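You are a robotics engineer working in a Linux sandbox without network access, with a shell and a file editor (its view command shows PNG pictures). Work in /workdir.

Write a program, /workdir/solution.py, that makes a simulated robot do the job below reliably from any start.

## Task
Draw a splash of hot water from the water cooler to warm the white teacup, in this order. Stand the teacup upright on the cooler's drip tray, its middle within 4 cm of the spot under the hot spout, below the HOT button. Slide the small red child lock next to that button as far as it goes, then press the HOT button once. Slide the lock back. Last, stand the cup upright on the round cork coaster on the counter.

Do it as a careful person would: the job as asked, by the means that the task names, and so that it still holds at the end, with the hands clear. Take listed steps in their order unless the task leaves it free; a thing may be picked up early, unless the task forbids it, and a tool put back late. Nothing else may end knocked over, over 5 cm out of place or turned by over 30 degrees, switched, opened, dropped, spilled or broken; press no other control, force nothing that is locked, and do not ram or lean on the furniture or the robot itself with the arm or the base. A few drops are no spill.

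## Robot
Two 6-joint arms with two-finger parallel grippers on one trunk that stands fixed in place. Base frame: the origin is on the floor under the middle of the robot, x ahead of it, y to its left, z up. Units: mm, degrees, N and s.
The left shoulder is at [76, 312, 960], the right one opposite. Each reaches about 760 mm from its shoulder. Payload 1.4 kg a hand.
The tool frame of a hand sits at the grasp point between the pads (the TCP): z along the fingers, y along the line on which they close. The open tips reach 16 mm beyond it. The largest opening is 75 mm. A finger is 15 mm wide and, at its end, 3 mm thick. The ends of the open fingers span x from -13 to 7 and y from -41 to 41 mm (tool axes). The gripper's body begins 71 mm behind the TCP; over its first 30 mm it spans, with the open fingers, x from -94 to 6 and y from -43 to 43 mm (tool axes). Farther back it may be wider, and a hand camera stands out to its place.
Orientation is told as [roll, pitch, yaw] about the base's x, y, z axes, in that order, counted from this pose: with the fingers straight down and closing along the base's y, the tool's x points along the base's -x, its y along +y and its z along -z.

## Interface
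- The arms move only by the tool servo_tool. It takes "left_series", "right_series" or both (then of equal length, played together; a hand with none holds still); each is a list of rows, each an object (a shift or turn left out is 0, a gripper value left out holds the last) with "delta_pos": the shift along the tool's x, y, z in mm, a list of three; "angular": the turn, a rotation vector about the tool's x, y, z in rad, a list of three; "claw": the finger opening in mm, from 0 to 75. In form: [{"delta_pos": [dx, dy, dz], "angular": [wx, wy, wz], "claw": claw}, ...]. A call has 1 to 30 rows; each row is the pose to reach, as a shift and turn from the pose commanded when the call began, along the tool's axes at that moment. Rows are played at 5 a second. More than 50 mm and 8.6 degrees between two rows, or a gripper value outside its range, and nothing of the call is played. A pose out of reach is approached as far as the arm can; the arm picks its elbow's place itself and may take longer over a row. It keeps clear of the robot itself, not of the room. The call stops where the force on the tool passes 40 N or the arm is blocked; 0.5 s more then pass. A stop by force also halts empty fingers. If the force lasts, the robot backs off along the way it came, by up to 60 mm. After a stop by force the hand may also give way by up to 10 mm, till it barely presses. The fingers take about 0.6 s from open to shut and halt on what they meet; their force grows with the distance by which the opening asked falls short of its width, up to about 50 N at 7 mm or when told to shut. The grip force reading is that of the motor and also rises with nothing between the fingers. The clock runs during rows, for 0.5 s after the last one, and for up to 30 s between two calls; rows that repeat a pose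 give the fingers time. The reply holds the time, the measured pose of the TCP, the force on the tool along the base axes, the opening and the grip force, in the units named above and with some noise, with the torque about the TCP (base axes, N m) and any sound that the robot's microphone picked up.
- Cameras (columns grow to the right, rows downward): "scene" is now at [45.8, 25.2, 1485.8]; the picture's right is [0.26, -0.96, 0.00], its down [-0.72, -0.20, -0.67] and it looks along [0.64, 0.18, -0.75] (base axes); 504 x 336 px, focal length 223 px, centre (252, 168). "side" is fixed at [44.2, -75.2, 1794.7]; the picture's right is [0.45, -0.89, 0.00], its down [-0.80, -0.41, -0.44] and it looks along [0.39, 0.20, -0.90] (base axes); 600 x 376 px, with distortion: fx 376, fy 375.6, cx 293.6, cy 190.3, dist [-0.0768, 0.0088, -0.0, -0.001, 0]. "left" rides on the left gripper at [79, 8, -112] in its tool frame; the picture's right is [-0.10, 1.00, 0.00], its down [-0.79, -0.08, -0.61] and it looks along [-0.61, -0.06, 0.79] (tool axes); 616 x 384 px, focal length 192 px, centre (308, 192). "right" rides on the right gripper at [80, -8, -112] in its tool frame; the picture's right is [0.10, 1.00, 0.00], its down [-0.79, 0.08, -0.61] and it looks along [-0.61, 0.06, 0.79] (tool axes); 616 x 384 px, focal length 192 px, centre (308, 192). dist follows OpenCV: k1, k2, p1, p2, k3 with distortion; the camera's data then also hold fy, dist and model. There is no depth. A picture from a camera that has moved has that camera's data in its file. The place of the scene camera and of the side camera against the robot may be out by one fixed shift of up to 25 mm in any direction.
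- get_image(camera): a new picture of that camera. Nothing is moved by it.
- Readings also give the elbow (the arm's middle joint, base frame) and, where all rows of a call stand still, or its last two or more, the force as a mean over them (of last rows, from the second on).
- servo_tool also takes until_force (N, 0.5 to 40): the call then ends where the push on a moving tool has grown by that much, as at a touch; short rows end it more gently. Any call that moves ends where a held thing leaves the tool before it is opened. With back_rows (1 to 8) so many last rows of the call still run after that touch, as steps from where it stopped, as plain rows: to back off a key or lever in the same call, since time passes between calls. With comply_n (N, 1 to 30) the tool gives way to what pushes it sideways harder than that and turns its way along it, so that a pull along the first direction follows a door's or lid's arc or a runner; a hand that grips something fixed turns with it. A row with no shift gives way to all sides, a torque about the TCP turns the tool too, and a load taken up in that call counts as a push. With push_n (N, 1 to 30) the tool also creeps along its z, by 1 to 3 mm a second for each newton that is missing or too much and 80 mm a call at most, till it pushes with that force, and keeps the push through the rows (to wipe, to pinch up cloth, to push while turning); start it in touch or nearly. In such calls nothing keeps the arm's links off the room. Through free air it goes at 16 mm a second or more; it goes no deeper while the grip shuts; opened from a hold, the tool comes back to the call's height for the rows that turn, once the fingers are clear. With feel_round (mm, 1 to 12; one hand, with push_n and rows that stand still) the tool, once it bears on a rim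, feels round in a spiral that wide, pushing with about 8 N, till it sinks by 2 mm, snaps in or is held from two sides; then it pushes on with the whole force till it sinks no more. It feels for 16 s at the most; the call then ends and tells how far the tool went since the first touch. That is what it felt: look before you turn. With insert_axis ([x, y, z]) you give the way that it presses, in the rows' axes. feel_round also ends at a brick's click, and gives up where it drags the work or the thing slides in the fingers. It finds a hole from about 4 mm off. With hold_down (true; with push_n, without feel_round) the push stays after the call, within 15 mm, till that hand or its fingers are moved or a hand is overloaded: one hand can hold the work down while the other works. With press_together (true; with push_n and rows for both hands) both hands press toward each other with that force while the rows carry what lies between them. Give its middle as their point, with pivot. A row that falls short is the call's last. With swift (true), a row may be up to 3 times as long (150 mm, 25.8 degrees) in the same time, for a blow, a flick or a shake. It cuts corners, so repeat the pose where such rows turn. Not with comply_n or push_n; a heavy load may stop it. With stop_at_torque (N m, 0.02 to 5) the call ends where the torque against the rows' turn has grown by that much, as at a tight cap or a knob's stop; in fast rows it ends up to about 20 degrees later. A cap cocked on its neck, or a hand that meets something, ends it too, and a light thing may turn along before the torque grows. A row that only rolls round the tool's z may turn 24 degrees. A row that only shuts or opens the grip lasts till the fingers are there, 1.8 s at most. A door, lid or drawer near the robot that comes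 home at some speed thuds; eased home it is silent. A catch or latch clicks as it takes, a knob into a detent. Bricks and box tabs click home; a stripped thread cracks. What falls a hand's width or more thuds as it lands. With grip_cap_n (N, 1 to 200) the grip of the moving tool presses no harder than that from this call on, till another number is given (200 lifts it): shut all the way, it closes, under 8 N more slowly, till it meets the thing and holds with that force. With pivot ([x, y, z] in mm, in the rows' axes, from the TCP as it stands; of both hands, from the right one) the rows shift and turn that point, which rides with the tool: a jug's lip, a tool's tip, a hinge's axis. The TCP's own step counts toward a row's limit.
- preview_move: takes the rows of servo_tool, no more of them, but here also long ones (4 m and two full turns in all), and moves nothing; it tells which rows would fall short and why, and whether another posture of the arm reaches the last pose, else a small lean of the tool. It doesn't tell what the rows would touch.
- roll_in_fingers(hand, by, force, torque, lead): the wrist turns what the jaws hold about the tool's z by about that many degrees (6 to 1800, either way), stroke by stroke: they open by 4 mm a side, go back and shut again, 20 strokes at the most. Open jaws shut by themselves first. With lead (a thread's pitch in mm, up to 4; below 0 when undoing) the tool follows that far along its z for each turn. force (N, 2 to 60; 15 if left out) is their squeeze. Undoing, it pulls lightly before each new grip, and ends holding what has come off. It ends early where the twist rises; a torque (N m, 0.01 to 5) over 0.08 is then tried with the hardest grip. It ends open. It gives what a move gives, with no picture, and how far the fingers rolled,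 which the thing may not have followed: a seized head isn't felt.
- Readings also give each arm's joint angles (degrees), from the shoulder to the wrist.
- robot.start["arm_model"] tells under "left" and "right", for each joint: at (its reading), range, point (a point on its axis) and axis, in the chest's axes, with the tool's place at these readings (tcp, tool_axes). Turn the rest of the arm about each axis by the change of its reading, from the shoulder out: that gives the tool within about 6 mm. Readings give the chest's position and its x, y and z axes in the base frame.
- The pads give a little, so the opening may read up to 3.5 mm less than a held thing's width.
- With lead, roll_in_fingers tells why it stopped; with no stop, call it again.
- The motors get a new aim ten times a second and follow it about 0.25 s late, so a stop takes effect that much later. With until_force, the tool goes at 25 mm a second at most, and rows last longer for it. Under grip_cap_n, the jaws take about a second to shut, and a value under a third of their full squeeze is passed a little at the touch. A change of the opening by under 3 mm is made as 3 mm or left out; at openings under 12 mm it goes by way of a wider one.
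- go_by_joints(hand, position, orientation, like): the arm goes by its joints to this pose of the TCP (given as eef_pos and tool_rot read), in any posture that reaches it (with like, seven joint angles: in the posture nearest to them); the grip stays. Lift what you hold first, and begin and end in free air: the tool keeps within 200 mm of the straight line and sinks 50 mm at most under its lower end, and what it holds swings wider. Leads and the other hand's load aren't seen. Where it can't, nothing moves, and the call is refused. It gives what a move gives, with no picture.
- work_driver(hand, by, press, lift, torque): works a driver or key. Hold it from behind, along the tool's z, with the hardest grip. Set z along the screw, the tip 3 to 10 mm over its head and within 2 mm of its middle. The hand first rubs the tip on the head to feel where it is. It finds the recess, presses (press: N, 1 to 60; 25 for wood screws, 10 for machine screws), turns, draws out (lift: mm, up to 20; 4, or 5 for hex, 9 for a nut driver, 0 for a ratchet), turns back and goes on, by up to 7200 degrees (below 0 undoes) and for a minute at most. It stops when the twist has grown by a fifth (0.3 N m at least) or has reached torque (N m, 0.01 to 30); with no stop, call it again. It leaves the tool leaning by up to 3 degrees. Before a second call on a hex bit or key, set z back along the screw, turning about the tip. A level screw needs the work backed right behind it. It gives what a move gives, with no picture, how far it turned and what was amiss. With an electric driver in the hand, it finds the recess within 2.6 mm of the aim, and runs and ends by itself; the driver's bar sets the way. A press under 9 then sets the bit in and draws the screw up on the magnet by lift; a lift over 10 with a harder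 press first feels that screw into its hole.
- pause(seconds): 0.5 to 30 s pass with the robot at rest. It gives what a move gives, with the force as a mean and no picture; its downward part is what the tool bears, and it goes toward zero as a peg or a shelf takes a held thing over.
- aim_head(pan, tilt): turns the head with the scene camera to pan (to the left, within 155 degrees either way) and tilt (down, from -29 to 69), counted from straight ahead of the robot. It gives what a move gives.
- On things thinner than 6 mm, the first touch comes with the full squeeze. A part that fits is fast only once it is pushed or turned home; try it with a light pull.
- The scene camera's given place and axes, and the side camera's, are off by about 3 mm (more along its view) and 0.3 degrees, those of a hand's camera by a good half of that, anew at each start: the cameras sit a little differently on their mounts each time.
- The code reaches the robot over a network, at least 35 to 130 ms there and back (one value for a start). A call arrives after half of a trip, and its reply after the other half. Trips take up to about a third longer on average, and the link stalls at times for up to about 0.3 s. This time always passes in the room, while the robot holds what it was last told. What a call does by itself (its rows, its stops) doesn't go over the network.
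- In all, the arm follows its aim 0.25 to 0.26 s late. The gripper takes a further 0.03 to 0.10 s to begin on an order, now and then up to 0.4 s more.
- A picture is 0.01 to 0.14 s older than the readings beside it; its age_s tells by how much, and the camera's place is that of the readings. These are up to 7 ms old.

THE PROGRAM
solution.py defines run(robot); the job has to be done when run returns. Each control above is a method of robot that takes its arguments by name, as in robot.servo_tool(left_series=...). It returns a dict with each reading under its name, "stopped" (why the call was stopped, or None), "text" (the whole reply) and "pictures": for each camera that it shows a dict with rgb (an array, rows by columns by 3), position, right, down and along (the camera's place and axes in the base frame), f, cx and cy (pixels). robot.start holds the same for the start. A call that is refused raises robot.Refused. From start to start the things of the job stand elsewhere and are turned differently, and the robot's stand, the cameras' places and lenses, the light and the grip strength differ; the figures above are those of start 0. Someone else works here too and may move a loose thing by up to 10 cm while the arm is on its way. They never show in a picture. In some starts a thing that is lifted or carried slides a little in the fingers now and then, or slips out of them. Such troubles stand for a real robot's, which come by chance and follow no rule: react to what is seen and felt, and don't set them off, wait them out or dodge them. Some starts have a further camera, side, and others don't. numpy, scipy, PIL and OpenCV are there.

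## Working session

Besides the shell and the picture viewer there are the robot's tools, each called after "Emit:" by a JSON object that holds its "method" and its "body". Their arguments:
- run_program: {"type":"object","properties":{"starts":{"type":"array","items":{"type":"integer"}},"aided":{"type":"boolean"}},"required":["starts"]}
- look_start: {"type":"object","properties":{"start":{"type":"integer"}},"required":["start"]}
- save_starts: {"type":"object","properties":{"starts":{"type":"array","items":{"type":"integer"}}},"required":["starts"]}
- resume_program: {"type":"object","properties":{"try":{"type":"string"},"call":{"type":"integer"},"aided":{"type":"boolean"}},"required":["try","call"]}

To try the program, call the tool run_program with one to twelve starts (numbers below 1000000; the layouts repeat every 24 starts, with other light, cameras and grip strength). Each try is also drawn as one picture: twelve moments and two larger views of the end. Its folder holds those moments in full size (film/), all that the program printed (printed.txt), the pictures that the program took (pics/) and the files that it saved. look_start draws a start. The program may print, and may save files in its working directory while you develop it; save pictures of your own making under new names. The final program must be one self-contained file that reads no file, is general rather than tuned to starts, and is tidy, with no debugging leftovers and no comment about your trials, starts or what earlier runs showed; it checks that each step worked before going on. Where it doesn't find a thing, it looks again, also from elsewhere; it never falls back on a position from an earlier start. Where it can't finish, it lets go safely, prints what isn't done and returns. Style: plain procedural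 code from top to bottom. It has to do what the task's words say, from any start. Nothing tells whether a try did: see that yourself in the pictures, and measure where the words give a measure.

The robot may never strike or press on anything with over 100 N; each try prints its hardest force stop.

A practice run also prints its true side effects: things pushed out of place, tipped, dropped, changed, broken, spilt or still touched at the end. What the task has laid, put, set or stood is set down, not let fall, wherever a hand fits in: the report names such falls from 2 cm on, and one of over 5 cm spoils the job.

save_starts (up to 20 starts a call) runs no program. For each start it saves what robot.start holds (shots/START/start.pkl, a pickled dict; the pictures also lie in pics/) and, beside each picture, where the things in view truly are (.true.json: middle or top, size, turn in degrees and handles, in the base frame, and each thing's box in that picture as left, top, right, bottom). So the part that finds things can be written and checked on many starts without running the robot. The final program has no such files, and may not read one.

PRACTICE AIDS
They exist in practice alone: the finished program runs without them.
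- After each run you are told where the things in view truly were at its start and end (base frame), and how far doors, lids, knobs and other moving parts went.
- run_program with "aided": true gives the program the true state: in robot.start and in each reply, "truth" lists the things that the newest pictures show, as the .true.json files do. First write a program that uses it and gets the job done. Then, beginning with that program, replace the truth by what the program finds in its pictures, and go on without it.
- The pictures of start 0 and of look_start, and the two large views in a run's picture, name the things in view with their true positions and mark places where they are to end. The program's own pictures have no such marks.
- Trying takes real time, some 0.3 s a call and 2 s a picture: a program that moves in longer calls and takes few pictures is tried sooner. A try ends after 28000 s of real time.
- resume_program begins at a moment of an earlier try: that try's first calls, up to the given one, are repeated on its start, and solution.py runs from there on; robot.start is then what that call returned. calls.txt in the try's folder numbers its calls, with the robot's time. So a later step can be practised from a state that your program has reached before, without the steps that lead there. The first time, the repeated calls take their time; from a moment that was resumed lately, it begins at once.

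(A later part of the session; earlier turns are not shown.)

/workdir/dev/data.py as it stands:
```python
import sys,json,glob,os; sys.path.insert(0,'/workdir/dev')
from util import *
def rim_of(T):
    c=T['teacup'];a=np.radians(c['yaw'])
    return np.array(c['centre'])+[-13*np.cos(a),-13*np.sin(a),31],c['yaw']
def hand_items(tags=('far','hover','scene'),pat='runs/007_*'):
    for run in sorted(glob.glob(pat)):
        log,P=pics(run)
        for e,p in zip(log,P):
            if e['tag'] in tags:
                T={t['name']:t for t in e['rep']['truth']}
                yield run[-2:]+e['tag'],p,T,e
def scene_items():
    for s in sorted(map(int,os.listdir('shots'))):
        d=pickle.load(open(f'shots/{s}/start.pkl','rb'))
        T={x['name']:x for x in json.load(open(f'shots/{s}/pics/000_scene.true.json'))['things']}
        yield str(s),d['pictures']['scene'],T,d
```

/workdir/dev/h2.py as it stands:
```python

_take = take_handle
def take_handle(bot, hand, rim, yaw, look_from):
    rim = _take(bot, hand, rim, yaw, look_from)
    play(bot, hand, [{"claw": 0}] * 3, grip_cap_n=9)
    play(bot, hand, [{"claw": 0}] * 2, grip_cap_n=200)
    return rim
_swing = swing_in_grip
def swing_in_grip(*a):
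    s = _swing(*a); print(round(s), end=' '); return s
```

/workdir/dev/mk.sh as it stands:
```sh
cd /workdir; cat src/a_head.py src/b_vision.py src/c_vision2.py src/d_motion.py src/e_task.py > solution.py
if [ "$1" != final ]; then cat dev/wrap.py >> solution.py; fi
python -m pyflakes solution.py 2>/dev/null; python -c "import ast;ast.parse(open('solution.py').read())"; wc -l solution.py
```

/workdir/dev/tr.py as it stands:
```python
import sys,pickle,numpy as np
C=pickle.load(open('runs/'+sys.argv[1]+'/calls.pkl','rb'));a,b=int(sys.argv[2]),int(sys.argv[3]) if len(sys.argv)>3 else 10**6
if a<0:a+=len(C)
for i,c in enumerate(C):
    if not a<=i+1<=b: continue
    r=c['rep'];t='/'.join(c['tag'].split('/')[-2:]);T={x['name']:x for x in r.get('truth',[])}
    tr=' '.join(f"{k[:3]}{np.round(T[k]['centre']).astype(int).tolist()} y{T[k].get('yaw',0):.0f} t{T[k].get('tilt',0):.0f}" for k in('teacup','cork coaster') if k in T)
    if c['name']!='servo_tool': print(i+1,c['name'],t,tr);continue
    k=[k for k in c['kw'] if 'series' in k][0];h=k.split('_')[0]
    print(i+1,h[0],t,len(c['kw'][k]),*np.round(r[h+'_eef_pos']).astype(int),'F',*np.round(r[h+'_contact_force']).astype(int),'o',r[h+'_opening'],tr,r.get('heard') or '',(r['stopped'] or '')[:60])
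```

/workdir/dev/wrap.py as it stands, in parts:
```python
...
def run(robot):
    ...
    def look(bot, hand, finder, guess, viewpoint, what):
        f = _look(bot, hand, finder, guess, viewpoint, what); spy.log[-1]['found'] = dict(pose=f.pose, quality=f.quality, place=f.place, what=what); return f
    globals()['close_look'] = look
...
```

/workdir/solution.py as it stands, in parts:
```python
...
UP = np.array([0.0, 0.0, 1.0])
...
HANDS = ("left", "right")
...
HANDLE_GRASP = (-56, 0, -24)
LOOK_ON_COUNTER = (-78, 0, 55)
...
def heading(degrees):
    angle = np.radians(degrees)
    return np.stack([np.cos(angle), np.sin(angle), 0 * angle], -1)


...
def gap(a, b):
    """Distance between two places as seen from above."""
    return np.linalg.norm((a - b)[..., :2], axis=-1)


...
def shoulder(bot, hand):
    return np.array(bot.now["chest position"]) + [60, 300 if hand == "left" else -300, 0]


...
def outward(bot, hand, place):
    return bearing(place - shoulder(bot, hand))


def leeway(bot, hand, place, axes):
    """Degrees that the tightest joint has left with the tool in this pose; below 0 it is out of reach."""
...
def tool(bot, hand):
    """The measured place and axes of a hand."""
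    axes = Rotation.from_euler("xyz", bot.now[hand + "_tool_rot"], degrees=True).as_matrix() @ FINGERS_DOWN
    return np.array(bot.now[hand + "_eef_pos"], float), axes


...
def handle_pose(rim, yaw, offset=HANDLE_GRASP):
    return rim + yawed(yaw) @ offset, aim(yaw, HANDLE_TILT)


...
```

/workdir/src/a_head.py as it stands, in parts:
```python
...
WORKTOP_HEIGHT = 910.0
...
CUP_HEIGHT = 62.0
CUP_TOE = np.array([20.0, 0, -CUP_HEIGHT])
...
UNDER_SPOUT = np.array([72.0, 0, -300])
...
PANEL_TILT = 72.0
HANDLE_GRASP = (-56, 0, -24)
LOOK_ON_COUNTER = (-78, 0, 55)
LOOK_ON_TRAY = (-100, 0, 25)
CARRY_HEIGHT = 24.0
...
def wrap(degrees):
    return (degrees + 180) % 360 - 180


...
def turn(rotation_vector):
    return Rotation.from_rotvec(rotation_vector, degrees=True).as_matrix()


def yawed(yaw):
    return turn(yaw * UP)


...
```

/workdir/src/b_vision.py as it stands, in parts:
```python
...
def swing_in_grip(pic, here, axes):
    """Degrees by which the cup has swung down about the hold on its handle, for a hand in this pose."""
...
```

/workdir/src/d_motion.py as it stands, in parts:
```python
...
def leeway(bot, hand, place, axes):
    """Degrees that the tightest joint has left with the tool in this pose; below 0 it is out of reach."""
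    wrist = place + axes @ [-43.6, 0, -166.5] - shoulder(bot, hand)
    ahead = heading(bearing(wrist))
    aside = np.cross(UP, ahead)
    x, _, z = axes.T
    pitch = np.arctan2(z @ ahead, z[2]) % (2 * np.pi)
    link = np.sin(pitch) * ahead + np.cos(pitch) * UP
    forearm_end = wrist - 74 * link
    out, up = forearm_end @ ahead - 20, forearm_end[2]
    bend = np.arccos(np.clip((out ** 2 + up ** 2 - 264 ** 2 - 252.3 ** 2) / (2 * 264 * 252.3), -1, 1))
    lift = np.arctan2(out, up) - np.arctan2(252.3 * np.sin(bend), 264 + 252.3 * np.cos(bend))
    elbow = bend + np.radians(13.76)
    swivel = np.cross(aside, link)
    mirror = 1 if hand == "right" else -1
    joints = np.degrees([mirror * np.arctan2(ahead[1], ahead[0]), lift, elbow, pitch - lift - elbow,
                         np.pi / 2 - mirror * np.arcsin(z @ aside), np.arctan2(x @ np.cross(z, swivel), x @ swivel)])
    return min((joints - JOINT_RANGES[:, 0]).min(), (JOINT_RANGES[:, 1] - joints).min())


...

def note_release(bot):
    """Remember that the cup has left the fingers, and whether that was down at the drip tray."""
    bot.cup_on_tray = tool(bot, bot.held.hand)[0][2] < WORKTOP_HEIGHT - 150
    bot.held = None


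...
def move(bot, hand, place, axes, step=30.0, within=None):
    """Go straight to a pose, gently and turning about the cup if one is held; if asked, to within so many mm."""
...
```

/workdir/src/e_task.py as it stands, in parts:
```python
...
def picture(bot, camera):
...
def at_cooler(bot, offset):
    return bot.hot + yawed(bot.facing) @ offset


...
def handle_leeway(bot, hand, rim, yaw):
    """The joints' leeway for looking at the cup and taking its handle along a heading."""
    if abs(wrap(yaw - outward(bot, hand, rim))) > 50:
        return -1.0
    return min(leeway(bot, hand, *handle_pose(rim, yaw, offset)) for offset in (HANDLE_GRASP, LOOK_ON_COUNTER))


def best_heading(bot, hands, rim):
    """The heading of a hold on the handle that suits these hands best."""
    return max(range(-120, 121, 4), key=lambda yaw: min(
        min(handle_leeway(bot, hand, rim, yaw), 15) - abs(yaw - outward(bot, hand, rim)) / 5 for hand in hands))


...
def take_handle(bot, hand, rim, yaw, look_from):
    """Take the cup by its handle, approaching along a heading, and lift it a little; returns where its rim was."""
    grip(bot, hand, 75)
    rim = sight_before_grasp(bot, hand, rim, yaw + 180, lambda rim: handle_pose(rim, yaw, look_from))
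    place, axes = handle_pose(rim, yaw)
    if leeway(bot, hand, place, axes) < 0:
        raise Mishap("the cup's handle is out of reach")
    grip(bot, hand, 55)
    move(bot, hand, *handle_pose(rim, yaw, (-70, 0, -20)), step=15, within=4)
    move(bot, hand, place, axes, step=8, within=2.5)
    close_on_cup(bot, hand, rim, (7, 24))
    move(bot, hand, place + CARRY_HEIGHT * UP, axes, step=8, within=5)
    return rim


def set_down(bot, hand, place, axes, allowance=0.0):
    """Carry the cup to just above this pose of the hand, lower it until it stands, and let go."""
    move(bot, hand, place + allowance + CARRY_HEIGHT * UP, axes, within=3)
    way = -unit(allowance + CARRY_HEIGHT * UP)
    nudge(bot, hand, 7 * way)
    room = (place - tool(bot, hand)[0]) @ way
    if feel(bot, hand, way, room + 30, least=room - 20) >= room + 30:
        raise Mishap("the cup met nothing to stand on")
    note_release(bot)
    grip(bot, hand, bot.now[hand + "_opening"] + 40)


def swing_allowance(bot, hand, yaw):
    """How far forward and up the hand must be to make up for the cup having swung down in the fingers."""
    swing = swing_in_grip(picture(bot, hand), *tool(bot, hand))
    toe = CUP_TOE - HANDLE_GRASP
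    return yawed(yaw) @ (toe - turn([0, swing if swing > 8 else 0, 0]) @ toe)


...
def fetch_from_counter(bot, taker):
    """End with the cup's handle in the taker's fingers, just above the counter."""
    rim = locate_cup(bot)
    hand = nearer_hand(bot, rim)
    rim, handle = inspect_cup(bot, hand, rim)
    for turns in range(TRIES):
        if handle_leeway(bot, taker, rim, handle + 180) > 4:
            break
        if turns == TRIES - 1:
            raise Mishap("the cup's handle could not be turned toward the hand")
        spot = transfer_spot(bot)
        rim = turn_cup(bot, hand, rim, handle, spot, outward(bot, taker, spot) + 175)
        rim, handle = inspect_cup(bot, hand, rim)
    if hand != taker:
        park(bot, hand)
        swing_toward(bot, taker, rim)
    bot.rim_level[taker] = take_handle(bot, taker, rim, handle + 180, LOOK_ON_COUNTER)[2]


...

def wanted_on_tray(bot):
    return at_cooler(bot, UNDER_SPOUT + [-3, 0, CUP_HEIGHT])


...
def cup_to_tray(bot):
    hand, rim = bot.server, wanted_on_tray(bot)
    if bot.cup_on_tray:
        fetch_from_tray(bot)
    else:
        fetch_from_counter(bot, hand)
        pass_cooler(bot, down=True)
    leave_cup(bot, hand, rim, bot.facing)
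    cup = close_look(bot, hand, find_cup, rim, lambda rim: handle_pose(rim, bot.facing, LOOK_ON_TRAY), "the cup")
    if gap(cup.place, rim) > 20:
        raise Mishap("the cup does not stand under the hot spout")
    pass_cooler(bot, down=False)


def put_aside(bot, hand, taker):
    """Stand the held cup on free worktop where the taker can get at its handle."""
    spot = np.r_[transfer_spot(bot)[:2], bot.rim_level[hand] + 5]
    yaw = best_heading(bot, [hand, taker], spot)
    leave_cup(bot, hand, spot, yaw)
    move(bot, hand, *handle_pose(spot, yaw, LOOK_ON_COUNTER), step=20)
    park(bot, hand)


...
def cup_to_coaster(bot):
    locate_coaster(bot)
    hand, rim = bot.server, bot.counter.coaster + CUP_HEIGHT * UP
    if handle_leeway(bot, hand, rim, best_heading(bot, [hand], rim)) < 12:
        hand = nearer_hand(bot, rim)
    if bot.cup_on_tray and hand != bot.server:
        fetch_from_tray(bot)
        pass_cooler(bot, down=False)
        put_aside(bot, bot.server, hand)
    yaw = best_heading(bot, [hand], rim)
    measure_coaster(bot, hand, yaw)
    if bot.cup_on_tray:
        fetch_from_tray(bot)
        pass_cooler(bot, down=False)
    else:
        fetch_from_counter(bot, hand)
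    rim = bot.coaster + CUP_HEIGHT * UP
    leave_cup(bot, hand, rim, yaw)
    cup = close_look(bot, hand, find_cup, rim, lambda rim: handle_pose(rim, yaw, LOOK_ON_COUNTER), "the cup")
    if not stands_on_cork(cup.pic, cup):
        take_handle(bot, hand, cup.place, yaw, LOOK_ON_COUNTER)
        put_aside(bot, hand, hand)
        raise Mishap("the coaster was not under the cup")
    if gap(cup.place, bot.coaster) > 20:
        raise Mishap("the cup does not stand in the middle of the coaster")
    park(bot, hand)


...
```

```bash
cd /workdir && python - <<'EOF'
import sys; sys.path.insert(0,'/workdir/dev')
from ev import *
from collections import Counter
cl=Counter();rows=[]
for run in sorted(glob.glob('runs/01[567]*')+glob.glob('runs/020*')):
    C=pickle.load(open(run+'/calls.pkl','rb'));L=pickle.load(open(run+'/log.pkl','rb'))
    best=(-99,)
    for c in C:
        r=c['rep']
        if r.get('heard'): cl[(c['tag'].split('/')[0],str(r['heard']))]+=1
        T={t['name']:t for t in r.get('truth',[])}
        if c['name']=='servo_tool' and 'right_series' in c['kw'] and r['right_eef_pos'][2]<720 and r['right_opening']<24 and 'teacup' in T and 'tray under the hot spout' in T:
            t=T['tray under the hot spout'];w=heading(t['yaw']+90)
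            d=(np.array(T['teacup']['centre'])-t['top'])@w
            if d>best[0]: best=(d,T['teacup']['centre'][2]-631,c['tag'].split('/')[-2])
    m=[e for e in L if e['tag']=='cup_to_tray/close_look' and 'found' in e]
    sd=[c['rep']['right_eef_pos'] for c in C if c['tag'].startswith('cup_to_tray/leave_cup/set_down/move')]
    rows.append((run[5:],best))
print(cl)
print([(n[9:],round(b[0]),int(b[1])) for n,b in rows if len(b)>1])
bot=SimpleNamespace(now={'chest position':[0,0,960]})
for spot in ((355,265),(385,265),(415,265),(385,300)):
    rim=np.r_[spot,972.]
    for h in HANDS:
        print(spot,h,round(outward(bot,h,rim)),[(y,round(min(leeway(bot,h,*handle_pose(rim,y,o)) for o in(HANDLE_GRASP,LOOK_ON_COUNTER,(-70,0,-20))))) for y in range(0,81,10)])
EOF
cat > dev/h3.py <<'EOF'

def _run(robot):
    bot = SimpleNamespace(robot=robot, now=dict(robot.start), attempt=0, held=None, clicked=False)
    hand = 'left'; here, facing = tool(bot, hand); shown = 0
    for off in (0, 20, 35, 50, 65):
        out = []
        for reach in range(250, 351, 20):
            rim = shoulder(bot, hand) + reach * heading(-8) + 12 * UP
            rows = []
            for o in (LOOK_ON_COUNTER, (-70, 0, -20), HANDLE_GRASP):
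                place, axes = handle_pose(rim, -8 + off, o)
                rows.append({"delta_pos": (facing.T @ (place - here)).tolist(), "angular": Rotation.from_matrix(facing.T @ axes).as_rotvec().tolist()})
            text = robot.preview_move(left_series=rows)["text"]
            place, axes = handle_pose(rim, -8 + off, (-70, 0, -20))
            if off == 0 and reach in (250, 350): print(text[-420:])
            out.append(f"{reach}:{gap(place + axes @ [79, 0, -112], shoulder(bot, hand)):.0f}{'X' if 'short' in text and 'row ' in text else ''}")
        print(off, *out)
EOF
sh dev/mk.sh >/dev/null; cat dev/h3.py >> solution.py
```

```text
Counter({('open_lock', 'click'): 28, ('_run_code', 'click'): 28, ('shut_lock', 'click'): 28, ('cup_to_tray', 'thud'): 1, ('cup_to_tray', 'click'): 1})
[('80', -6, 0), ('81', -3, 0), ('82', -9, 1), ('83', -7, 1), ('84', -5, 0), ('85', -8, 1), ('86', -5, 0), ('87', -4, 32), ('88', -10, 0), ('89', -9, 0), ('90', -3, 1), ('91', -6, 0), ('92', -9, 26), ('93', -10, 0), ('94', -5, 0), ('95', 8, 1), ('100', -5, 0), ('101', -4, 0), ('102', -6, 4), ('103', -4, 0), ('95', -11, 25), ('96', -6, 1), ('97', -4, 8), ('98', 1, 1), ('99', -10, 36), ('121', 7, 32), ('122', 7, 36), ('140', -7, 3)]
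(355, 265) left -7 [(0, 22), (10, 25), (20, 29), (30, 25), (40, 14), (50, 3), (60, -8), (70, -17), (80, -26)]
(355, 265) right 62 [(0, -11), (10, -11), (20, -11), (30, 21), (40, 36), (50, 44), (60, 47), (70, 46), (80, 40)]
(385, 265) left -6 [(0, 25), (10, 27), (20, 32), (30, 33), (40, 21), (50, 9), (60, -4), (70, -16), (80, -27)]
(385, 265) right 60 [(0, -11), (10, -11), (20, -11), (30, 16), (40, 31), (50, 39), (60, 41), (70, 39), (80, 32)]
(415, 265) left -6 [(0, 28), (10, 30), (20, 35), (30, 39), (40, 27), (50, 13), (60, -1), (70, -15), (80, -28)]
(415, 265) right 58 [(0, -11), (10, -11), (20, -11), (30, 8), (40, 25), (50, 32), (60, 34), (70, 30), (80, 20)]
(385, 300) left 0 [(0, 24), (10, 25), (20, 29), (30, 34), (40, 28), (50, 16), (60, 3), (70, -9), (80, -20)]
(385, 300) right 62 [(0, -11), (10, -11), (20, -11), (30, -11), (40, 8), (50, 21), (60, 25), (70, 23), (80, 14)]
```

Emit:
{"method": "resume_program", "body": {"try": "017_start97", "call": 245}}

```text
start 97: the program ran to its end; ended at 310 s after 30 calls; force stops 0; side effects: none; picture: runs/021_start97/film.png
truly, at the start (base frame, mm): teacup middle [379.0, 300.0, 941.0], turned 178.0 degrees; tray under the hot spout top [585.0, -180.0, 600.0], turned -90.0 degrees; water cooler child lock middle [512.0, -115.0, 900.0], slid to -0.0 (shut 0.0, open 22.0); water cooler hot button middle [516.0, -180.0, 900.0], slid to -0.0 (shut 0.0, open 3.0); cork coaster middle [469.0, 456.0, 913.0], turned 37.0 degrees; water cooler cold button middle [516.0, -300.0, 900.0], slid to -0.0 (shut 0.0, open 3.0); dishwasher start button middle [316.0, 731.0, 815.0], slid to -0.0 (shut 0.0, open 3.0); water bill envelope middle [510.0, 666.0, 911.0], turned 20.0 degrees; end cabinet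 drawer middle [518.0, 429.0, 776.0], slid to 0.0 (shut 0.0, open 420.0); power bill envelope middle [540.0, 686.0, 914.0], turned -10.0 degrees; dishwasher cancel button middle [316.0, 801.0, 815.0], slid to -0.0 (shut 0.0, open 3.0); empty five-gallon jug middle [690.0, -250.0, 1242.0], turned 0.0 degrees
truly, at the end (base frame, mm): teacup middle [384.0, 263.0, 941.0], turned -144.0 degrees; tray under the hot spout top [585.0, -180.0, 600.0], turned -90.0 degrees; water cooler child lock middle [512.0, -115.0, 900.0], slid to -0.0 (shut 0.0, open 22.0); water cooler hot button middle [516.0, -180.0, 900.0], slid to -0.0 (shut 0.0, open 3.0); cork coaster middle [469.0, 456.0, 913.0], turned 37.0 degrees; end cabinet drawer middle [518.0, 429.0, 776.0], slid to 0.0 (shut 0.0, open 420.0); water cooler cold button middle [516.0, -300.0, 900.0], slid to -0.0 (shut 0.0, open 3.0)
truly, parts that move: water cooler child lock slides from 0 (shut) to 22 (open) mm: -0 at the start, -0 to 22 on the way, -0 at the end; water cooler hot button slides from 0 (shut) to 3 (open) mm: -0 at the start, -0 to 3 on the way, -0 at the end; water cooler cold button slides from 0 (shut) to 3 (open) mm: -0 at the start, -0 to -0 on the way, -0 at the end; dishwasher start button slides from 0 (shut) to 3 (open) mm: -0 at the start, -0 to -0 on the way, -0 at the end; end cabinet drawer slides from 0 (shut) to 420 (open) mm: 0 at the start, 0 to 0 on the way, 0 at the end; dishwasher cancel button slides from 0 (shut) to 3 (open) mm: -0 at the start, -0 to -0 on the way, -0 at the end; water cooler door turns from 0 (shut) to 100 (open) degrees: 0 at the start, 0 to 0 on the way, 0 at the end
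left hand would fall short: row 2, 3 (row 2: the arm would meet the robot's body; short by 72.0 mm and 0.0 degrees; no clear posture reaches the last pose from here; it does with the tool turned by [-18.0, 3.0, -24.0] degrees about the base axes)
every row is in reach
0 250:43X 270:63X 290:83X 310:103 330:123 350:143
20 250:90X 270:104 290:119 310:136 330:153 350:171
35 250:143 270:156 290:169 310:184 330:200 350:216
50 250:197X 270:210 290:223 310:238 330:253 350:269
65 250:248X 270:262X 290:276X 310:291X 330:307X 350:323
```

```bash
cd /workdir && python - <<'EOF'
def sub(path, old, new):
    s=open(path).read()
    assert s.count(old)==1,(path,old,s.count(old))
    open(path,'w').write(s.replace(old,new))
a,b,d,e='src/a_head.py','src/b_vision.py','src/d_motion.py','src/e_task.py'
sub(a,'''HANDLE_GRASP = (-56, 0, -24)
''','''HANDLE_GRASP = (-56, 0, -24)
BEFORE_HANDLE = (-70, 0, -20)
''')
sub(d,'''    """Degrees that the tightest joint has left with the tool in this pose; below 0 it is out of reach."""
''','''    """Degrees that the tightest joint has left with the tool in this pose; below 0 it is out of reach."""
    if gap(place + axes @ [79, 0, -112], shoulder(bot, hand)) < 110:
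        return -1.0  # the hand's camera would meet the shoulder
''')
sub(d,'''def note_release(bot):
    """Remember that the cup has left the fingers, and whether that was down at the drip tray."""
    bot.cup_on_tray = tool(bot, bot.held.hand)[0][2] < WORKTOP_HEIGHT - 150
    bot.held = None
''','''def down_at_tray(bot, hand):
    return tool(bot, hand)[0][2] < WORKTOP_HEIGHT - 150


def note_release(bot):
    """Remember that the cup has left the fingers, and whether that was at the drip tray."""
    bot.cup_on_tray = down_at_tray(bot, bot.held.hand)
    bot.held = None
''')
sub(e,'''outward(bot, hand, rim))) > 50:
        return -1.0
    return min(leeway(bot, hand, *handle_pose(rim, yaw, offset)) for offset in (HANDLE_GRASP, LOOK_ON_COUNTER))
''','''outward(bot, hand, rim))) > 55:
        return -1.0
    return min(leeway(bot, hand, *handle_pose(rim, yaw, offset))
               for offset in (LOOK_ON_COUNTER, BEFORE_HANDLE, HANDLE_GRASP))
''')
sub(e,'''    return max(range(-120, 121, 4), key=lambda yaw: min(
        min(handle_leeway(bot, hand, rim, yaw), 15) - abs(yaw - outward(bot, hand, rim)) / 5 for hand in hands))
''','''    def merit(hand, yaw):
        room = np.mean([min(handle_leeway(bot, hand, rim, yaw + error), 15) for error in (-8, 0, 0, 8)])
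        return room - abs(yaw - outward(bot, hand, rim)) / 5

    return max(range(-120, 121, 4), key=lambda yaw: min(merit(hand, yaw) for hand in hands))
''')
sub(e,'''handle_pose(rim, yaw, (-70, 0, -20)), step=15''','''handle_pose(rim, yaw, BEFORE_HANDLE), step=15''')
sub(e,'''    move(bot, hand, place + CARRY_HEIGHT * UP, axes, step=8, within=5)
    return rim
''','''    move(bot, hand, place + CARRY_HEIGHT * UP - 10 * heading(yaw), axes, step=8, within=5)
    return rim
''')
sub(e,'''    """How far forward and up the hand must be to make up for the cup having swung down in the fingers."""
    swing = swing_in_grip(picture(bot, hand), *tool(bot, hand))
    toe = CUP_TOE - HANDLE_GRASP
    return yawed(yaw) @ (toe - turn([0, swing if swing > 8 else 0, 0]) @ toe)
''','''    """The shift of the hand that makes up for the cup having swung down in the fingers.

    At the drip tray it is only upward, as the wrist is close to the buttons there.
    """
    swing = swing_in_grip(picture(bot, hand), *tool(bot, hand))
    toe = CUP_TOE - HANDLE_GRASP
    forward, _, up = toe - turn([0, swing if swing > 8 else 0, 0]) @ toe
    return up * UP + (0 if down_at_tray(bot, hand) else forward) * heading(yaw)
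''')
sub(e,'''outward(bot, taker, spot) + 175)''','''best_heading(bot, [taker], spot) + 180)''')
sub(e,'''def wanted_on_tray(bot):
    return at_cooler(bot, UNDER_SPOUT + [-3, 0, CUP_HEIGHT])''','''def wanted_on_tray(bot):
    """The rim's place: under the spout, but a little to the front so that the wrist keeps off the buttons."""
    return at_cooler(bot, UNDER_SPOUT + [-13, 0, CUP_HEIGHT])''')
sub(e,'''    if gap(cup.place, rim) > 20:''','''    if gap(cup.place, rim) > 15:''')
sub('dev/wrap.py','''place=f.place, what=what)''','''place=f.place, what=what, guess=guess)''')
EOF
python - <<'EOF'
import sys; sys.path.insert(0,'/workdir/dev')
from ev import *
bot=SimpleNamespace(now={'chest position':[0,0,960]})
for spot in ((345,245),(355,265),(365,275),(385,265),(355,215)):
    rim=np.r_[spot,972.]
    print(spot,[best_heading(bot,h,rim) for h in(['left'],['right'],HANDS)],[round(handle_leeway(bot,h,rim,best_heading(bot,HANDS,rim))) for h in HANDS])
for spot in ((366,494),(400,470),(576,243),(595,510),(600,-142),(350,400)):
    rim=np.r_[spot,978.]
    print(spot,[(best_heading(bot,[h],rim),round(handle_leeway(bot,h,rim,best_heading(bot,[h],rim)))) for h in HANDS])
EOF
sed -i 's/\[{"claw": 0}\] \* 3, grip_cap_n=9/[{"claw": 0}] * 3, grip_cap_n=7/' dev/h2.py; sh dev/mk.sh; cat dev/h2.py >> solution.py
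```

```text
(345, 245) [16, 64, 28] [21, 30]
(355, 265) [-32, 64, 32] [23, 25]
(365, 275) [-28, 64, 36] [23, 24]
(385, 265) [-8, 60, 36] [26, 27]
(355, 215) [-40, 60, 24] [24, 37]
(366, 494) [(32, 29), (68, -11)]
(400, 470) [(28, 32), (68, -11)]
(576, 243) [(-8, 58), (48, -11)]
(595, 510) [(20, 64), (56, -11)]
(600, -142) [(-40, 11), (16, 65)]
(350, 400) [(-4, 30), (68, -11)]
1087 solution.py
```

Emit:
{"method": "run_program", "body": {"starts": [122,123,140], "aided": true}}

```text
start 122: the program ran to its end; ended at 369 s after 316 calls; force stops 0; side effects: none; picture: runs/022_start122/film.png
truly, at the start (base frame, mm): teacup middle [490.0, 311.0, 941.0], turned 170.0 degrees; tray under the hot spout top [585.0, -180.0, 600.0], turned -90.0 degrees; water cooler child lock middle [512.0, -115.0, 900.0], slid to -0.0 (shut 0.0, open 22.0); water cooler hot button middle [516.0, -180.0, 900.0], slid to -0.0 (shut 0.0, open 3.0); cork coaster middle [366.0, 494.0, 913.0], turned 137.0 degrees; water cooler cold button middle [516.0, -300.0, 900.0], slid to -0.0 (shut 0.0, open 3.0); water bill envelope middle [510.0, 655.0, 911.0], turned 20.0 degrees; dishwasher start button middle [316.0, 731.0, 815.0], slid to -0.0 (shut 0.0, open 3.0); end cabinet drawer middle [518.0, 429.0, 776.0], slid to 0.0 (shut 0.0, open 420.0); power bill envelope middle [540.0, 675.0, 914.0], turned -10.0 degrees; dishwasher cancel button middle [316.0, 801.0, 815.0], slid to -0.0 (shut 0.0, open 3.0); empty five-gallon jug middle [690.0, -250.0, 1242.0], turned 0.0 degrees
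truly, at the end (base frame, mm): teacup middle [363.0, 496.0, 947.0], turned -150.0 degrees; tray under the hot spout top [585.0, -180.0, 600.0], turned -90.0 degrees; water cooler child lock middle [512.0, -115.0, 900.0], slid to -0.0 (shut 0.0, open 22.0); water cooler hot button middle [516.0, -180.0, 900.0], slid to -0.0 (shut 0.0, open 3.0); cork coaster middle [366.0, 494.0, 913.0], turned 138.0 degrees; dishwasher start button middle [316.0, 731.0, 815.0], slid to -0.0 (shut 0.0, open 3.0); water bill envelope middle [510.0, 655.0, 911.0], turned 20.0 degrees; dishwasher cancel button middle [316.0, 801.0, 815.0], slid to -0.0 (shut 0.0, open 3.0); power bill envelope middle [540.0, 675.0, 914.0], turned -10.0 degrees; water cooler cold button middle [516.0, -300.0, 900.0], slid to -0.0 (shut 0.0, open 3.0); end cabinet drawer middle [518.0, 429.0, 776.0], slid to 0.0 (shut 0.0, open 420.0)
truly, parts that move: water cooler child lock slides from 0 (shut) to 22 (open) mm: -0 at the start, -0 to 22 on the way, -0 at the end; water cooler hot button slides from 0 (shut) to 3 (open) mm: -0 at the start, -0 to 3 on the way, -0 at the end; water cooler cold button slides from 0 (shut) to 3 (open) mm: -0 at the start, -0 to -0 on the way, -0 at the end; dishwasher start button slides from 0 (shut) to 3 (open) mm: -0 at the start, -0 to -0 on the way, -0 at the end; end cabinet drawer slides from 0 (shut) to 420 (open) mm: 0 at the start, 0 to 0 on the way, 0 at the end; dishwasher cancel button slides from 0 (shut) to 3 (open) mm: -0 at the start, -0 to -0 on the way, -0 at the end; water cooler door turns from 0 (shut) to 100 (open) degrees: 0 at the start, 0 to 0 on the way, 0 at the end
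-2 -3 -2 12 11 11 -6 -4 -4 Done: the cup stands on the coaster with its splash of hot water.

start 123: the program ran to its end; ended at 442 s after 379 calls; force stops 0; side effects: none; picture: runs/022_start123/film.png
truly, at the start (base frame, mm): teacup middle [564.0, 272.0, 941.0], turned 6.0 degrees; tray under the hot spout top [585.0, -180.0, 600.0], turned -90.0 degrees; water cooler child lock middle [512.0, -115.0, 900.0], slid to -0.0 (shut 0.0, open 22.0); water cooler hot button middle [516.0, -180.0, 900.0], slid to -0.0 (shut 0.0, open 3.0); cork coaster middle [455.0, 441.0, 913.0], turned 176.0 degrees; water cooler cold button middle [516.0, -300.0, 900.0], slid to -0.0 (shut 0.0, open 3.0); dishwasher start button middle [316.0, 731.0, 815.0], slid to -0.0 (shut 0.0, open 3.0); water bill envelope middle [547.0, 600.0, 911.0], turned 20.0 degrees; end cabinet drawer middle [518.0, 429.0, 776.0], slid to 0.0 (shut 0.0, open 420.0); power bill envelope middle [577.0, 620.0, 914.0], turned -10.0 degrees; dishwasher cancel button middle [316.0, 801.0, 815.0], slid to -0.0 (shut 0.0, open 3.0); empty five-gallon jug middle [690.0, -250.0, 1242.0], turned 0.0 degrees
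truly, at the end (base frame, mm): teacup middle [432.0, 422.0, 947.0], turned -147.0 degrees; tray under the hot spout top [585.0, -180.0, 600.0], turned -90.0 degrees; water cooler child lock middle [512.0, -115.0, 900.0], slid to -0.0 (shut 0.0, open 22.0); water cooler hot button middle [516.0, -180.0, 900.0], slid to -0.0 (shut 0.0, open 3.0); cork coaster middle [455.0, 441.0, 913.0], turned 176.0 degrees; dishwasher start button middle [316.0, 731.0, 815.0], slid to -0.0 (shut 0.0, open 3.0); water bill envelope middle [547.0, 600.0, 911.0], turned 20.0 degrees; power bill envelope middle [577.0, 620.0, 914.0], turned -10.0 degrees; end cabinet drawer middle [518.0, 429.0, 776.0], slid to 0.0 (shut 0.0, open 420.0); water cooler cold button middle [516.0, -300.0, 900.0], slid to -0.0 (shut 0.0, open 3.0)
truly, parts that move: water cooler child lock slides from 0 (shut) to 22 (open) mm: -0 at the start, -0 to 22 on the way, -0 at the end; water cooler hot button slides from 0 (shut) to 3 (open) mm: -0 at the start, -0 to 3 on the way, -0 at the end; water cooler cold button slides from 0 (shut) to 3 (open) mm: -0 at the start, -0 to -0 on the way, -0 at the end; dishwasher start button slides from 0 (shut) to 3 (open) mm: -0 at the start, -0 to -0 on the way, -0 at the end; end cabinet drawer slides from 0 (shut) to 420 (open) mm: 0 at the start, 0 to 0 on the way, 0 at the end; dishwasher cancel button slides from 0 (shut) to 3 (open) mm: -0 at the start, -0 to -0 on the way, -0 at the end; water cooler door turns from 0 (shut) to 100 (open) degrees: 0 at the start, 0 to 0 on the way, 0 at the end
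26 27 28 Trouble: the cup does not stand under the hot spout.
15 17 17 21 20 19 21 20 19 Done: the cup stands on the coaster with its splash of hot water.

start 140: the program ran to its end; ended at 275 s after 252 calls; force stops 0; side effects: none; picture: runs/022_start140/film.png
truly, at the start (base frame, mm): teacup middle [434.0, -289.0, 941.0], turned 111.0 degrees; tray under the hot spout top [286.0, -753.0, 600.0], turned -135.0 degrees; water cooler child lock middle [281.0, -656.0, 900.0], slid to -0.0 (shut 0.0, open 22.0); water cooler hot button middle [238.0, -704.0, 900.0], slid to -0.0 (shut 0.0, open 3.0); cork coaster middle [600.0, -142.0, 913.0], turned 140.0 degrees; water cooler cold button middle [153.0, -789.0, 900.0], slid to -0.0 (shut 0.0, open 3.0); dishwasher start button middle [740.0, 81.0, 815.0], slid to -0.0 (shut 0.0, open 3.0); dishwasher cancel button middle [790.0, 131.0, 815.0], slid to -0.0 (shut 0.0, open 3.0)
truly, at the end (base frame, mm): teacup middle [591.0, -149.0, 947.0], turned -157.0 degrees; tray under the hot spout top [286.0, -753.0, 600.0], turned -135.0 degrees; water cooler child lock middle [281.0, -656.0, 900.0], slid to 0.0 (shut 0.0, open 22.0); water cooler hot button middle [238.0, -704.0, 900.0], slid to -0.0 (shut 0.0, open 3.0); cork coaster middle [600.0, -142.0, 913.0], turned 140.0 degrees; water cooler cold button middle [153.0, -789.0, 900.0], slid to -0.0 (shut 0.0, open 3.0); empty five-gallon jug middle [311.0, -877.0, 1242.0], turned -45.0 degrees
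truly, parts that move: water cooler child lock slides from 0 (shut) to 22 (open) mm: -0 at the start, -0 to 22 on the way, 0 at the end; water cooler hot button slides from 0 (shut) to 3 (open) mm: -0 at the start, -0 to 3 on the way, -0 at the end; water cooler cold button slides from 0 (shut) to 3 (open) mm: -0 at the start, -0 to -0 on the way, -0 at the end; dishwasher start button slides from 0 (shut) to 3 (open) mm: -0 at the start, -0 to -0 on the way, -0 at the end; dishwasher cancel button slides from 0 (shut) to 3 (open) mm: -0 at the start, -0 to -0 on the way, -0 at the end; end cabinet drawer slides from 0 (shut) to 420 (open) mm: 0 at the start, 0 to 0 on the way, 0 at the end; water cooler door turns from 0 (shut) to 100 (open) degrees: 0 at the start, 0 to 0 on the way, 0 at the end
39 44 42 12 10 9 Done: the cup stands on the coaster with its splash of hot water.
```

```bash
cd /workdir && cat > dev/an2.py <<'EOF'
import sys,pickle,glob,numpy as np
np.set_printoptions(precision=0,suppress=True,linewidth=170)
for run in sorted(sum((glob.glob('runs/'+q) for q in sys.argv[1].split(',')),[])):
    C=pickle.load(open(run+'/calls.pkl','rb'));L=pickle.load(open(run+'/log.pkl','rb'));o=[]
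    def T(rep): return {t['name']:t for t in rep.get('truth',[])}
    for e in L:
        t=T(e['rep']);f=e.get('found')
        if e['tag']=='cup_to_tray/close_look' and f:
            o.append(f"tray true{np.array(t['teacup']['centre'])[:2]-t['tray under the hot spout']['top'][:2]} seen{(f['place']-f['guess'])[:2]}")
        if e['tag']=='cup_to_coaster/close_look' and f:
            o.append(f"coaster true{np.array(t['teacup']['centre'])[:2]-t['cork coaster']['centre'][:2]} seen{(f['place']-f['guess'])[:2]}")
    rel=[(T(a['rep']).get('teacup',{}).get('tilt')) for a,b in zip(C,C[1:]) if b['tag'].endswith('set_down/grip')]
    hard=[l for l in C[-1]['rep']['text'].split('\n') if 'hardest' in l]
    F=max(round(np.linalg.norm(c['rep'][h+'_contact_force'])) for c in C if c['name']=='servo_tool' for h in('left','right') if h+'_series' in c['kw'])
    print(run[5:].replace('start',''),*o,'tilt@release',rel,'F',F,'clicks',sum('click' in str(c['rep'].get('heard')) for c in C),hard[0][-5:] if hard else '')
EOF
python dev/an2.py '022*'; python dev/tr.py 022_start123 -32 | sed 's/cor\[/c[/' | cut -c1-130
```

```text
022_122 tray true[-20.  -2.] seen[-5.  2.] coaster true[-3.  2.] seen[ 8. 11.] tilt@release [4, 1, 21, 1, 4] F 16 clicks 3 
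022_123 tray true[-40.  -8.] seen[-20.  -5.] tray true[-23.  -1.] seen[-4.  1.] coaster true[-23. -19.] seen[-14. -11.] tilt@release [3, 28, 16, 22, 20] F 17 clicks 3 
022_140 tray true[-15.  19.] seen[-4.  5.] coaster true[-9. -7.] seen[ 3. -3.] tilt@release [0, 10, 16] F 22 clicks 3 
347 l fetch_from_counter/take_handle 2 283 227 975 F 1 1 -3 o 10.9 tea[315, 247, 952] y-151 t22 c[455, 441, 913] y176 t0  
348 get_image leave_cup/swing_allowance tea[315, 247, 952] y-151 t22 c[455, 441, 913] y176 t0
349 l leave_cup/move 8 364 355 1000 F -3 -4 -6 o 10.9 tea[399, 364, 978] y-165 t23 c[455, 441, 913] y176 t0  
350 get_image leave_cup/swing_allowance tea[399, 364, 978] y-165 t23 c[455, 441, 913] y176 t0
351 l leave_cup/move 5 417 426 1010 F 2 -1 -1 o 10.9 tea[452, 435, 989] y-165 t22 c[455, 441, 913] y176 t0  
352 get_image leave_cup/swing_allowance tea[452, 435, 989] y-165 t22 c[455, 441, 913] y176 t0
353 l set_down/move 1 415 429 1002 F 2 -1 0 o 10.9 tea[451, 438, 981] y-166 t22 c[455, 441, 913] y176 t0  
354 l set_down/nudge 1 414 429 994 F 3 0 1 o 10.9 tea[449, 438, 973] y-166 t22 c[455, 441, 913] y176 t0  
355 l feel/nudge 1 413 429 991 F 3 1 0 o 10.9 tea[449, 438, 970] y-166 t22 c[455, 441, 913] y176 t0  
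356 l feel/nudge 1 412 429 988 F 3 0 0 o 10.9 tea[448, 438, 967] y-166 t22 c[455, 441, 913] y176 t0  
357 l feel/nudge 1 411 428 984 F 6 2 -1 o 10.9 tea[447, 438, 963] y-166 t22 c[455, 441, 913] y176 t0  
358 l feel/nudge 1 410 427 981 F 3 1 0 o 10.9 tea[446, 437, 959] y-166 t22 c[455, 441, 913] y176 t0  
359 l feel/nudge 1 409 428 979 F 6 2 1 o 10.9 tea[444, 437, 958] y-166 t22 c[455, 441, 913] y176 t0  
360 l feel/nudge 1 409 427 978 F 3 0 0 o 10.9 tea[445, 437, 957] y-166 t21 c[455, 441, 913] y176 t0  
361 l feel/nudge 1 409 427 977 F 3 0 2 o 10.9 tea[445, 437, 957] y-166 t21 c[455, 441, 913] y176 t0  
362 l feel/nudge 1 408 428 977 F 5 1 1 o 10.9 tea[445, 437, 957] y-166 t20 c[455, 441, 913] y176 t0  
363 l feel/nudge 1 409 428 976 F 5 2 1 o 10.9 tea[445, 437, 957] y-165 t20 c[455, 441, 913] y176 t0  
364 l feel/nudge 1 409 427 976 F 4 1 1 o 10.9 tea[445, 437, 956] y-165 t19 c[455, 441, 913] y176 t0  
365 l feel/nudge 1 408 428 975 F 4 1 2 o 10.9 tea[445, 437, 956] y-165 t19 c[455, 441, 913] y176 t0  
366 l feel/nudge 1 408 428 974 F 3 3 2 o 10.9 tea[445, 437, 956] y-165 t19 c[455, 441, 913] y176 t0  
367 l feel/nudge 1 408 427 974 F 1 0 2 o 10.9 tea[445, 437, 956] y-165 t18 c[455, 441, 913] y176 t0  
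368 l feel/nudge 1 407 427 973 F 3 1 1 o 10.9 tea[444, 437, 956] y-165 t17 c[455, 441, 913] y176 t0  
369 l feel/nudge 1 407 427 972 F 3 2 2 o 10.9 tea[444, 437, 956] y-165 t17 c[455, 441, 913] y176 t0  
370 l feel/nudge 1 407 427 972 F 3 0 2 o 10.9 tea[444, 437, 955] y-165 t17 c[455, 441, 913] y176 t0  
371 l feel/nudge 2 404 424 976 F -3 -1 -5 o 10.9 tea[440, 435, 957] y-166 t20 c[455, 441, 913] y176 t0  
372 l set_down/grip 4 404 424 976 F -2 -1 -2 o 50.8 tea[436, 427, 953] y-148 t11 c[455, 441, 913] y176 t0  
373 l leave_cup/move 4 376 418 988 F 4 1 0 o 50.8 tea[432, 422, 947] y-147 t0 c[455, 441, 913] y176 t0  
374 l leave_cup/grip 4 376 418 988 F -1 1 0 o 75.0 tea[432, 422, 947] y-147 t0 c[455, 441, 913] y176 t0  
375 l close_look/move 2 371 419 1029 F -4 -2 -4 o 75.0 tea[432, 422, 947] y-147 t0 c[455, 441, 913] y176 t0  
376 l close_look/move 1 377 418 1034 F -3 0 -3 o 75.0 tea[432, 422, 947] y-147 t0 c[455, 441, 913] y176 t0  
377 get_image cup_to_coaster/close_look tea[432, 422, 947] y-147 t0 c[455, 441, 913] y176 t0
378 l park/move 3 370 415 1050 F -6 0 -4 o 75.0 tea[432, 422, 947] y-147 t0 c[455, 441, 913] y176 t0  
379 l park/move 7 215 521 1051 F 3 2 2 o 75.0 tea[432, 422, 947] y-147 t0 c[455, 441, 913] y176 t0  
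```

```bash
cd /workdir && python - <<'EOF'
def sub(path, old, new):
    s=open(path).read()
    assert s.count(old)==1,(path,old,s.count(old))
    open(path,'w').write(s.replace(old,new))
e='src/e_task.py'
sub(e,'''    """Carry the cup to just above this pose of the hand, lower it until it stands, and let go."""
''','''    """Carry the cup to just above this pose of the hand, lower it until it stands, and let go.

    A cup that has swung touches early, and is rolled upright on its foot.
    """
''')
sub(e,'''least=room - 20) >= room + 30:''','''least=room - (3 if np.any(allowance) else 20)) >= room + 30:''')
sub(e,'''    if gap(cup.place, bot.coaster) > 20:''','''    if gap(cup.place, bot.coaster) > 16:''')
sub(e,'''bot.rim_level[hand] + 5]''','''bot.rim_level[hand] + 2]''')
EOF
sh dev/mk.sh; cat dev/h2.py >> solution.py
```

```text
1090 solution.py
```

Emit:
{"method": "run_program", "body": {"starts": [123,124], "aided": true}}

```text
start 123: the program ran to its end; ended at 511 s after 455 calls; force stops 0; side effects: none; picture: runs/023_start123/film.png
truly, at the start (base frame, mm): teacup middle [564.0, 272.0, 941.0], turned 6.0 degrees; tray under the hot spout top [585.0, -180.0, 600.0], turned -90.0 degrees; water cooler child lock middle [512.0, -115.0, 900.0], slid to -0.0 (shut 0.0, open 22.0); water cooler hot button middle [516.0, -180.0, 900.0], slid to -0.0 (shut 0.0, open 3.0); cork coaster middle [455.0, 441.0, 913.0], turned 176.0 degrees; water cooler cold button middle [516.0, -300.0, 900.0], slid to -0.0 (shut 0.0, open 3.0); dishwasher start button middle [316.0, 731.0, 815.0], slid to -0.0 (shut 0.0, open 3.0); water bill envelope middle [547.0, 600.0, 911.0], turned 20.0 degrees; end cabinet drawer middle [518.0,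 429.0, 776.0], slid to 0.0 (shut 0.0, open 420.0); power bill envelope middle [577.0, 620.0, 914.0], turned -10.0 degrees; dishwasher cancel button middle [316.0, 801.0, 815.0], slid to -0.0 (shut 0.0, open 3.0); empty five-gallon jug middle [690.0, -250.0, 1242.0], turned 0.0 degrees
truly, at the end (base frame, mm): teacup middle [443.0, 439.0, 947.0], turned -167.0 degrees; tray under the hot spout top [585.0, -180.0, 600.0], turned -90.0 degrees; water cooler child lock middle [512.0, -115.0, 900.0], slid to -0.0 (shut 0.0, open 22.0); water cooler hot button middle [516.0, -180.0, 900.0], slid to -0.0 (shut 0.0, open 3.0); cork coaster middle [457.0, 441.0, 913.0], turned 177.0 degrees; dishwasher start button middle [316.0, 731.0, 815.0], slid to -0.0 (shut 0.0, open 3.0); water bill envelope middle [547.0, 600.0, 911.0], turned 20.0 degrees; power bill envelope middle [577.0, 620.0, 914.0], turned -10.0 degrees; end cabinet drawer middle [518.0, 429.0, 776.0], slid to 0.0 (shut 0.0, open 420.0); water cooler cold button middle [516.0, -300.0, 900.0], slid to -0.0 (shut 0.0, open 3.0)
truly, parts that move: water cooler child lock slides from 0 (shut) to 22 (open) mm: -0 at the start, -0 to 22 on the way, -0 at the end; water cooler hot button slides from 0 (shut) to 3 (open) mm: -0 at the start, -0 to 3 on the way, -0 at the end; water cooler cold button slides from 0 (shut) to 3 (open) mm: -0 at the start, -0 to -0 on the way, -0 at the end; dishwasher start button slides from 0 (shut) to 3 (open) mm: -0 at the start, -0 to -0 on the way, -0 at the end; end cabinet drawer slides from 0 (shut) to 420 (open) mm: 0 at the start, 0 to 0 on the way, 0 at the end; dishwasher cancel button slides from 0 (shut) to 3 (open) mm: -0 at the start, -0 to -0 on the way, -0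 at the end; water cooler door turns from 0 (shut) to 100 (open) degrees: 0 at the start, 0 to 0 on the way, 0 at the end
23 24 24 Trouble: the cup does not stand under the hot spout.
6 9 11 20 20 20 20 18 17 Done: the cup stands on the coaster with its splash of hot water.

start 124: the program ran to its end; ended at 617 s after 539 calls; force stops 0; side effects: none; picture: runs/023_start124/film.png
truly, at the start (base frame, mm): teacup middle [361.0, 267.0, 941.0], turned 94.0 degrees; tray under the hot spout top [585.0, -230.0, 600.0], turned -90.0 degrees; water cooler child lock middle [512.0, -165.0, 900.0], slid to -0.0 (shut 0.0, open 22.0); water cooler hot button middle [516.0, -230.0, 900.0], slid to -0.0 (shut 0.0, open 3.0); cork coaster middle [576.0, 243.0, 913.0], turned -52.0 degrees; dishwasher start button middle [316.0, 681.0, 815.0], slid to -0.0 (shut 0.0, open 3.0); water bill envelope middle [568.0, 550.0, 911.0], turned 20.0 degrees; dishwasher cancel button middle [316.0, 751.0, 815.0], slid to -0.0 (shut 0.0, open 3.0); end cabinet drawer middle [518.0, 379.0, 776.0], slid to 0.0 (shut 0.0, open 420.0); power bill envelope middle [598.0, 570.0, 914.0], turned -10.0 degrees; empty five-gallon jug middle [690.0, -300.0, 1242.0], turned 0.0 degrees
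truly, at the end (base frame, mm): teacup middle [555.0, 241.0, 947.0], turned 178.0 degrees; tray under the hot spout top [585.0, -230.0, 600.0], turned -90.0 degrees; water cooler child lock middle [512.0, -165.0, 900.0], slid to 0.0 (shut 0.0, open 22.0); water cooler hot button middle [516.0, -230.0, 900.0], slid to -0.0 (shut 0.0, open 3.0); cork coaster middle [577.0, 243.0, 913.0], turned -52.0 degrees; dishwasher start button middle [316.0, 681.0, 815.0], slid to -0.0 (shut 0.0, open 3.0); dishwasher cancel button middle [316.0, 751.0, 815.0], slid to -0.0 (shut 0.0, open 3.0); water cooler cold button middle [516.0, -350.0, 900.0], slid to -0.0 (shut 0.0, open 3.0); water bill envelope middle [568.0, 550.0, 911.0], turned 20.0 degrees; power bill envelope middle [598.0, 570.0, 914.0], turned -10.0 degrees; end cabinet drawer middle [518.0, 379.0, 776.0], slid to 0.0 (shut 0.0, open 420.0)
truly, parts that move: water cooler child lock slides from 0 (shut) to 22 (open) mm: -0 at the start, -0 to 22 on the way, 0 at the end; water cooler hot button slides from 0 (shut) to 3 (open) mm: -0 at the start, -0 to 3 on the way, -0 at the end; dishwasher start button slides from 0 (shut) to 3 (open) mm: -0 at the start, -0 to -0 on the way, -0 at the end; dishwasher cancel button slides from 0 (shut) to 3 (open) mm: -0 at the start, -0 to -0 on the way, -0 at the end; end cabinet drawer slides from 0 (shut) to 420 (open) mm: 0 at the start, 0 to 0 on the way, 0 at the end; water cooler cold button slides from 0 (shut) to 3 (open) mm: -0 at the start, -0 to -0 on the way, -0 at the end; water cooler door turns from 0 (shut) to 100 (open) degrees: 0 at the start, 0 to 0 on the way, 0 at the end
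14 13 14 Trouble: the cup does not stand under the hot spout.
12 13 12 Trouble: the cup does not stand under the hot spout.
11 12 12 Trouble: the cup does not stand under the hot spout.
-1 -1 0 0 -1 -1 19 18 20 Done: the cup stands on the coaster with its splash of hot water.
```

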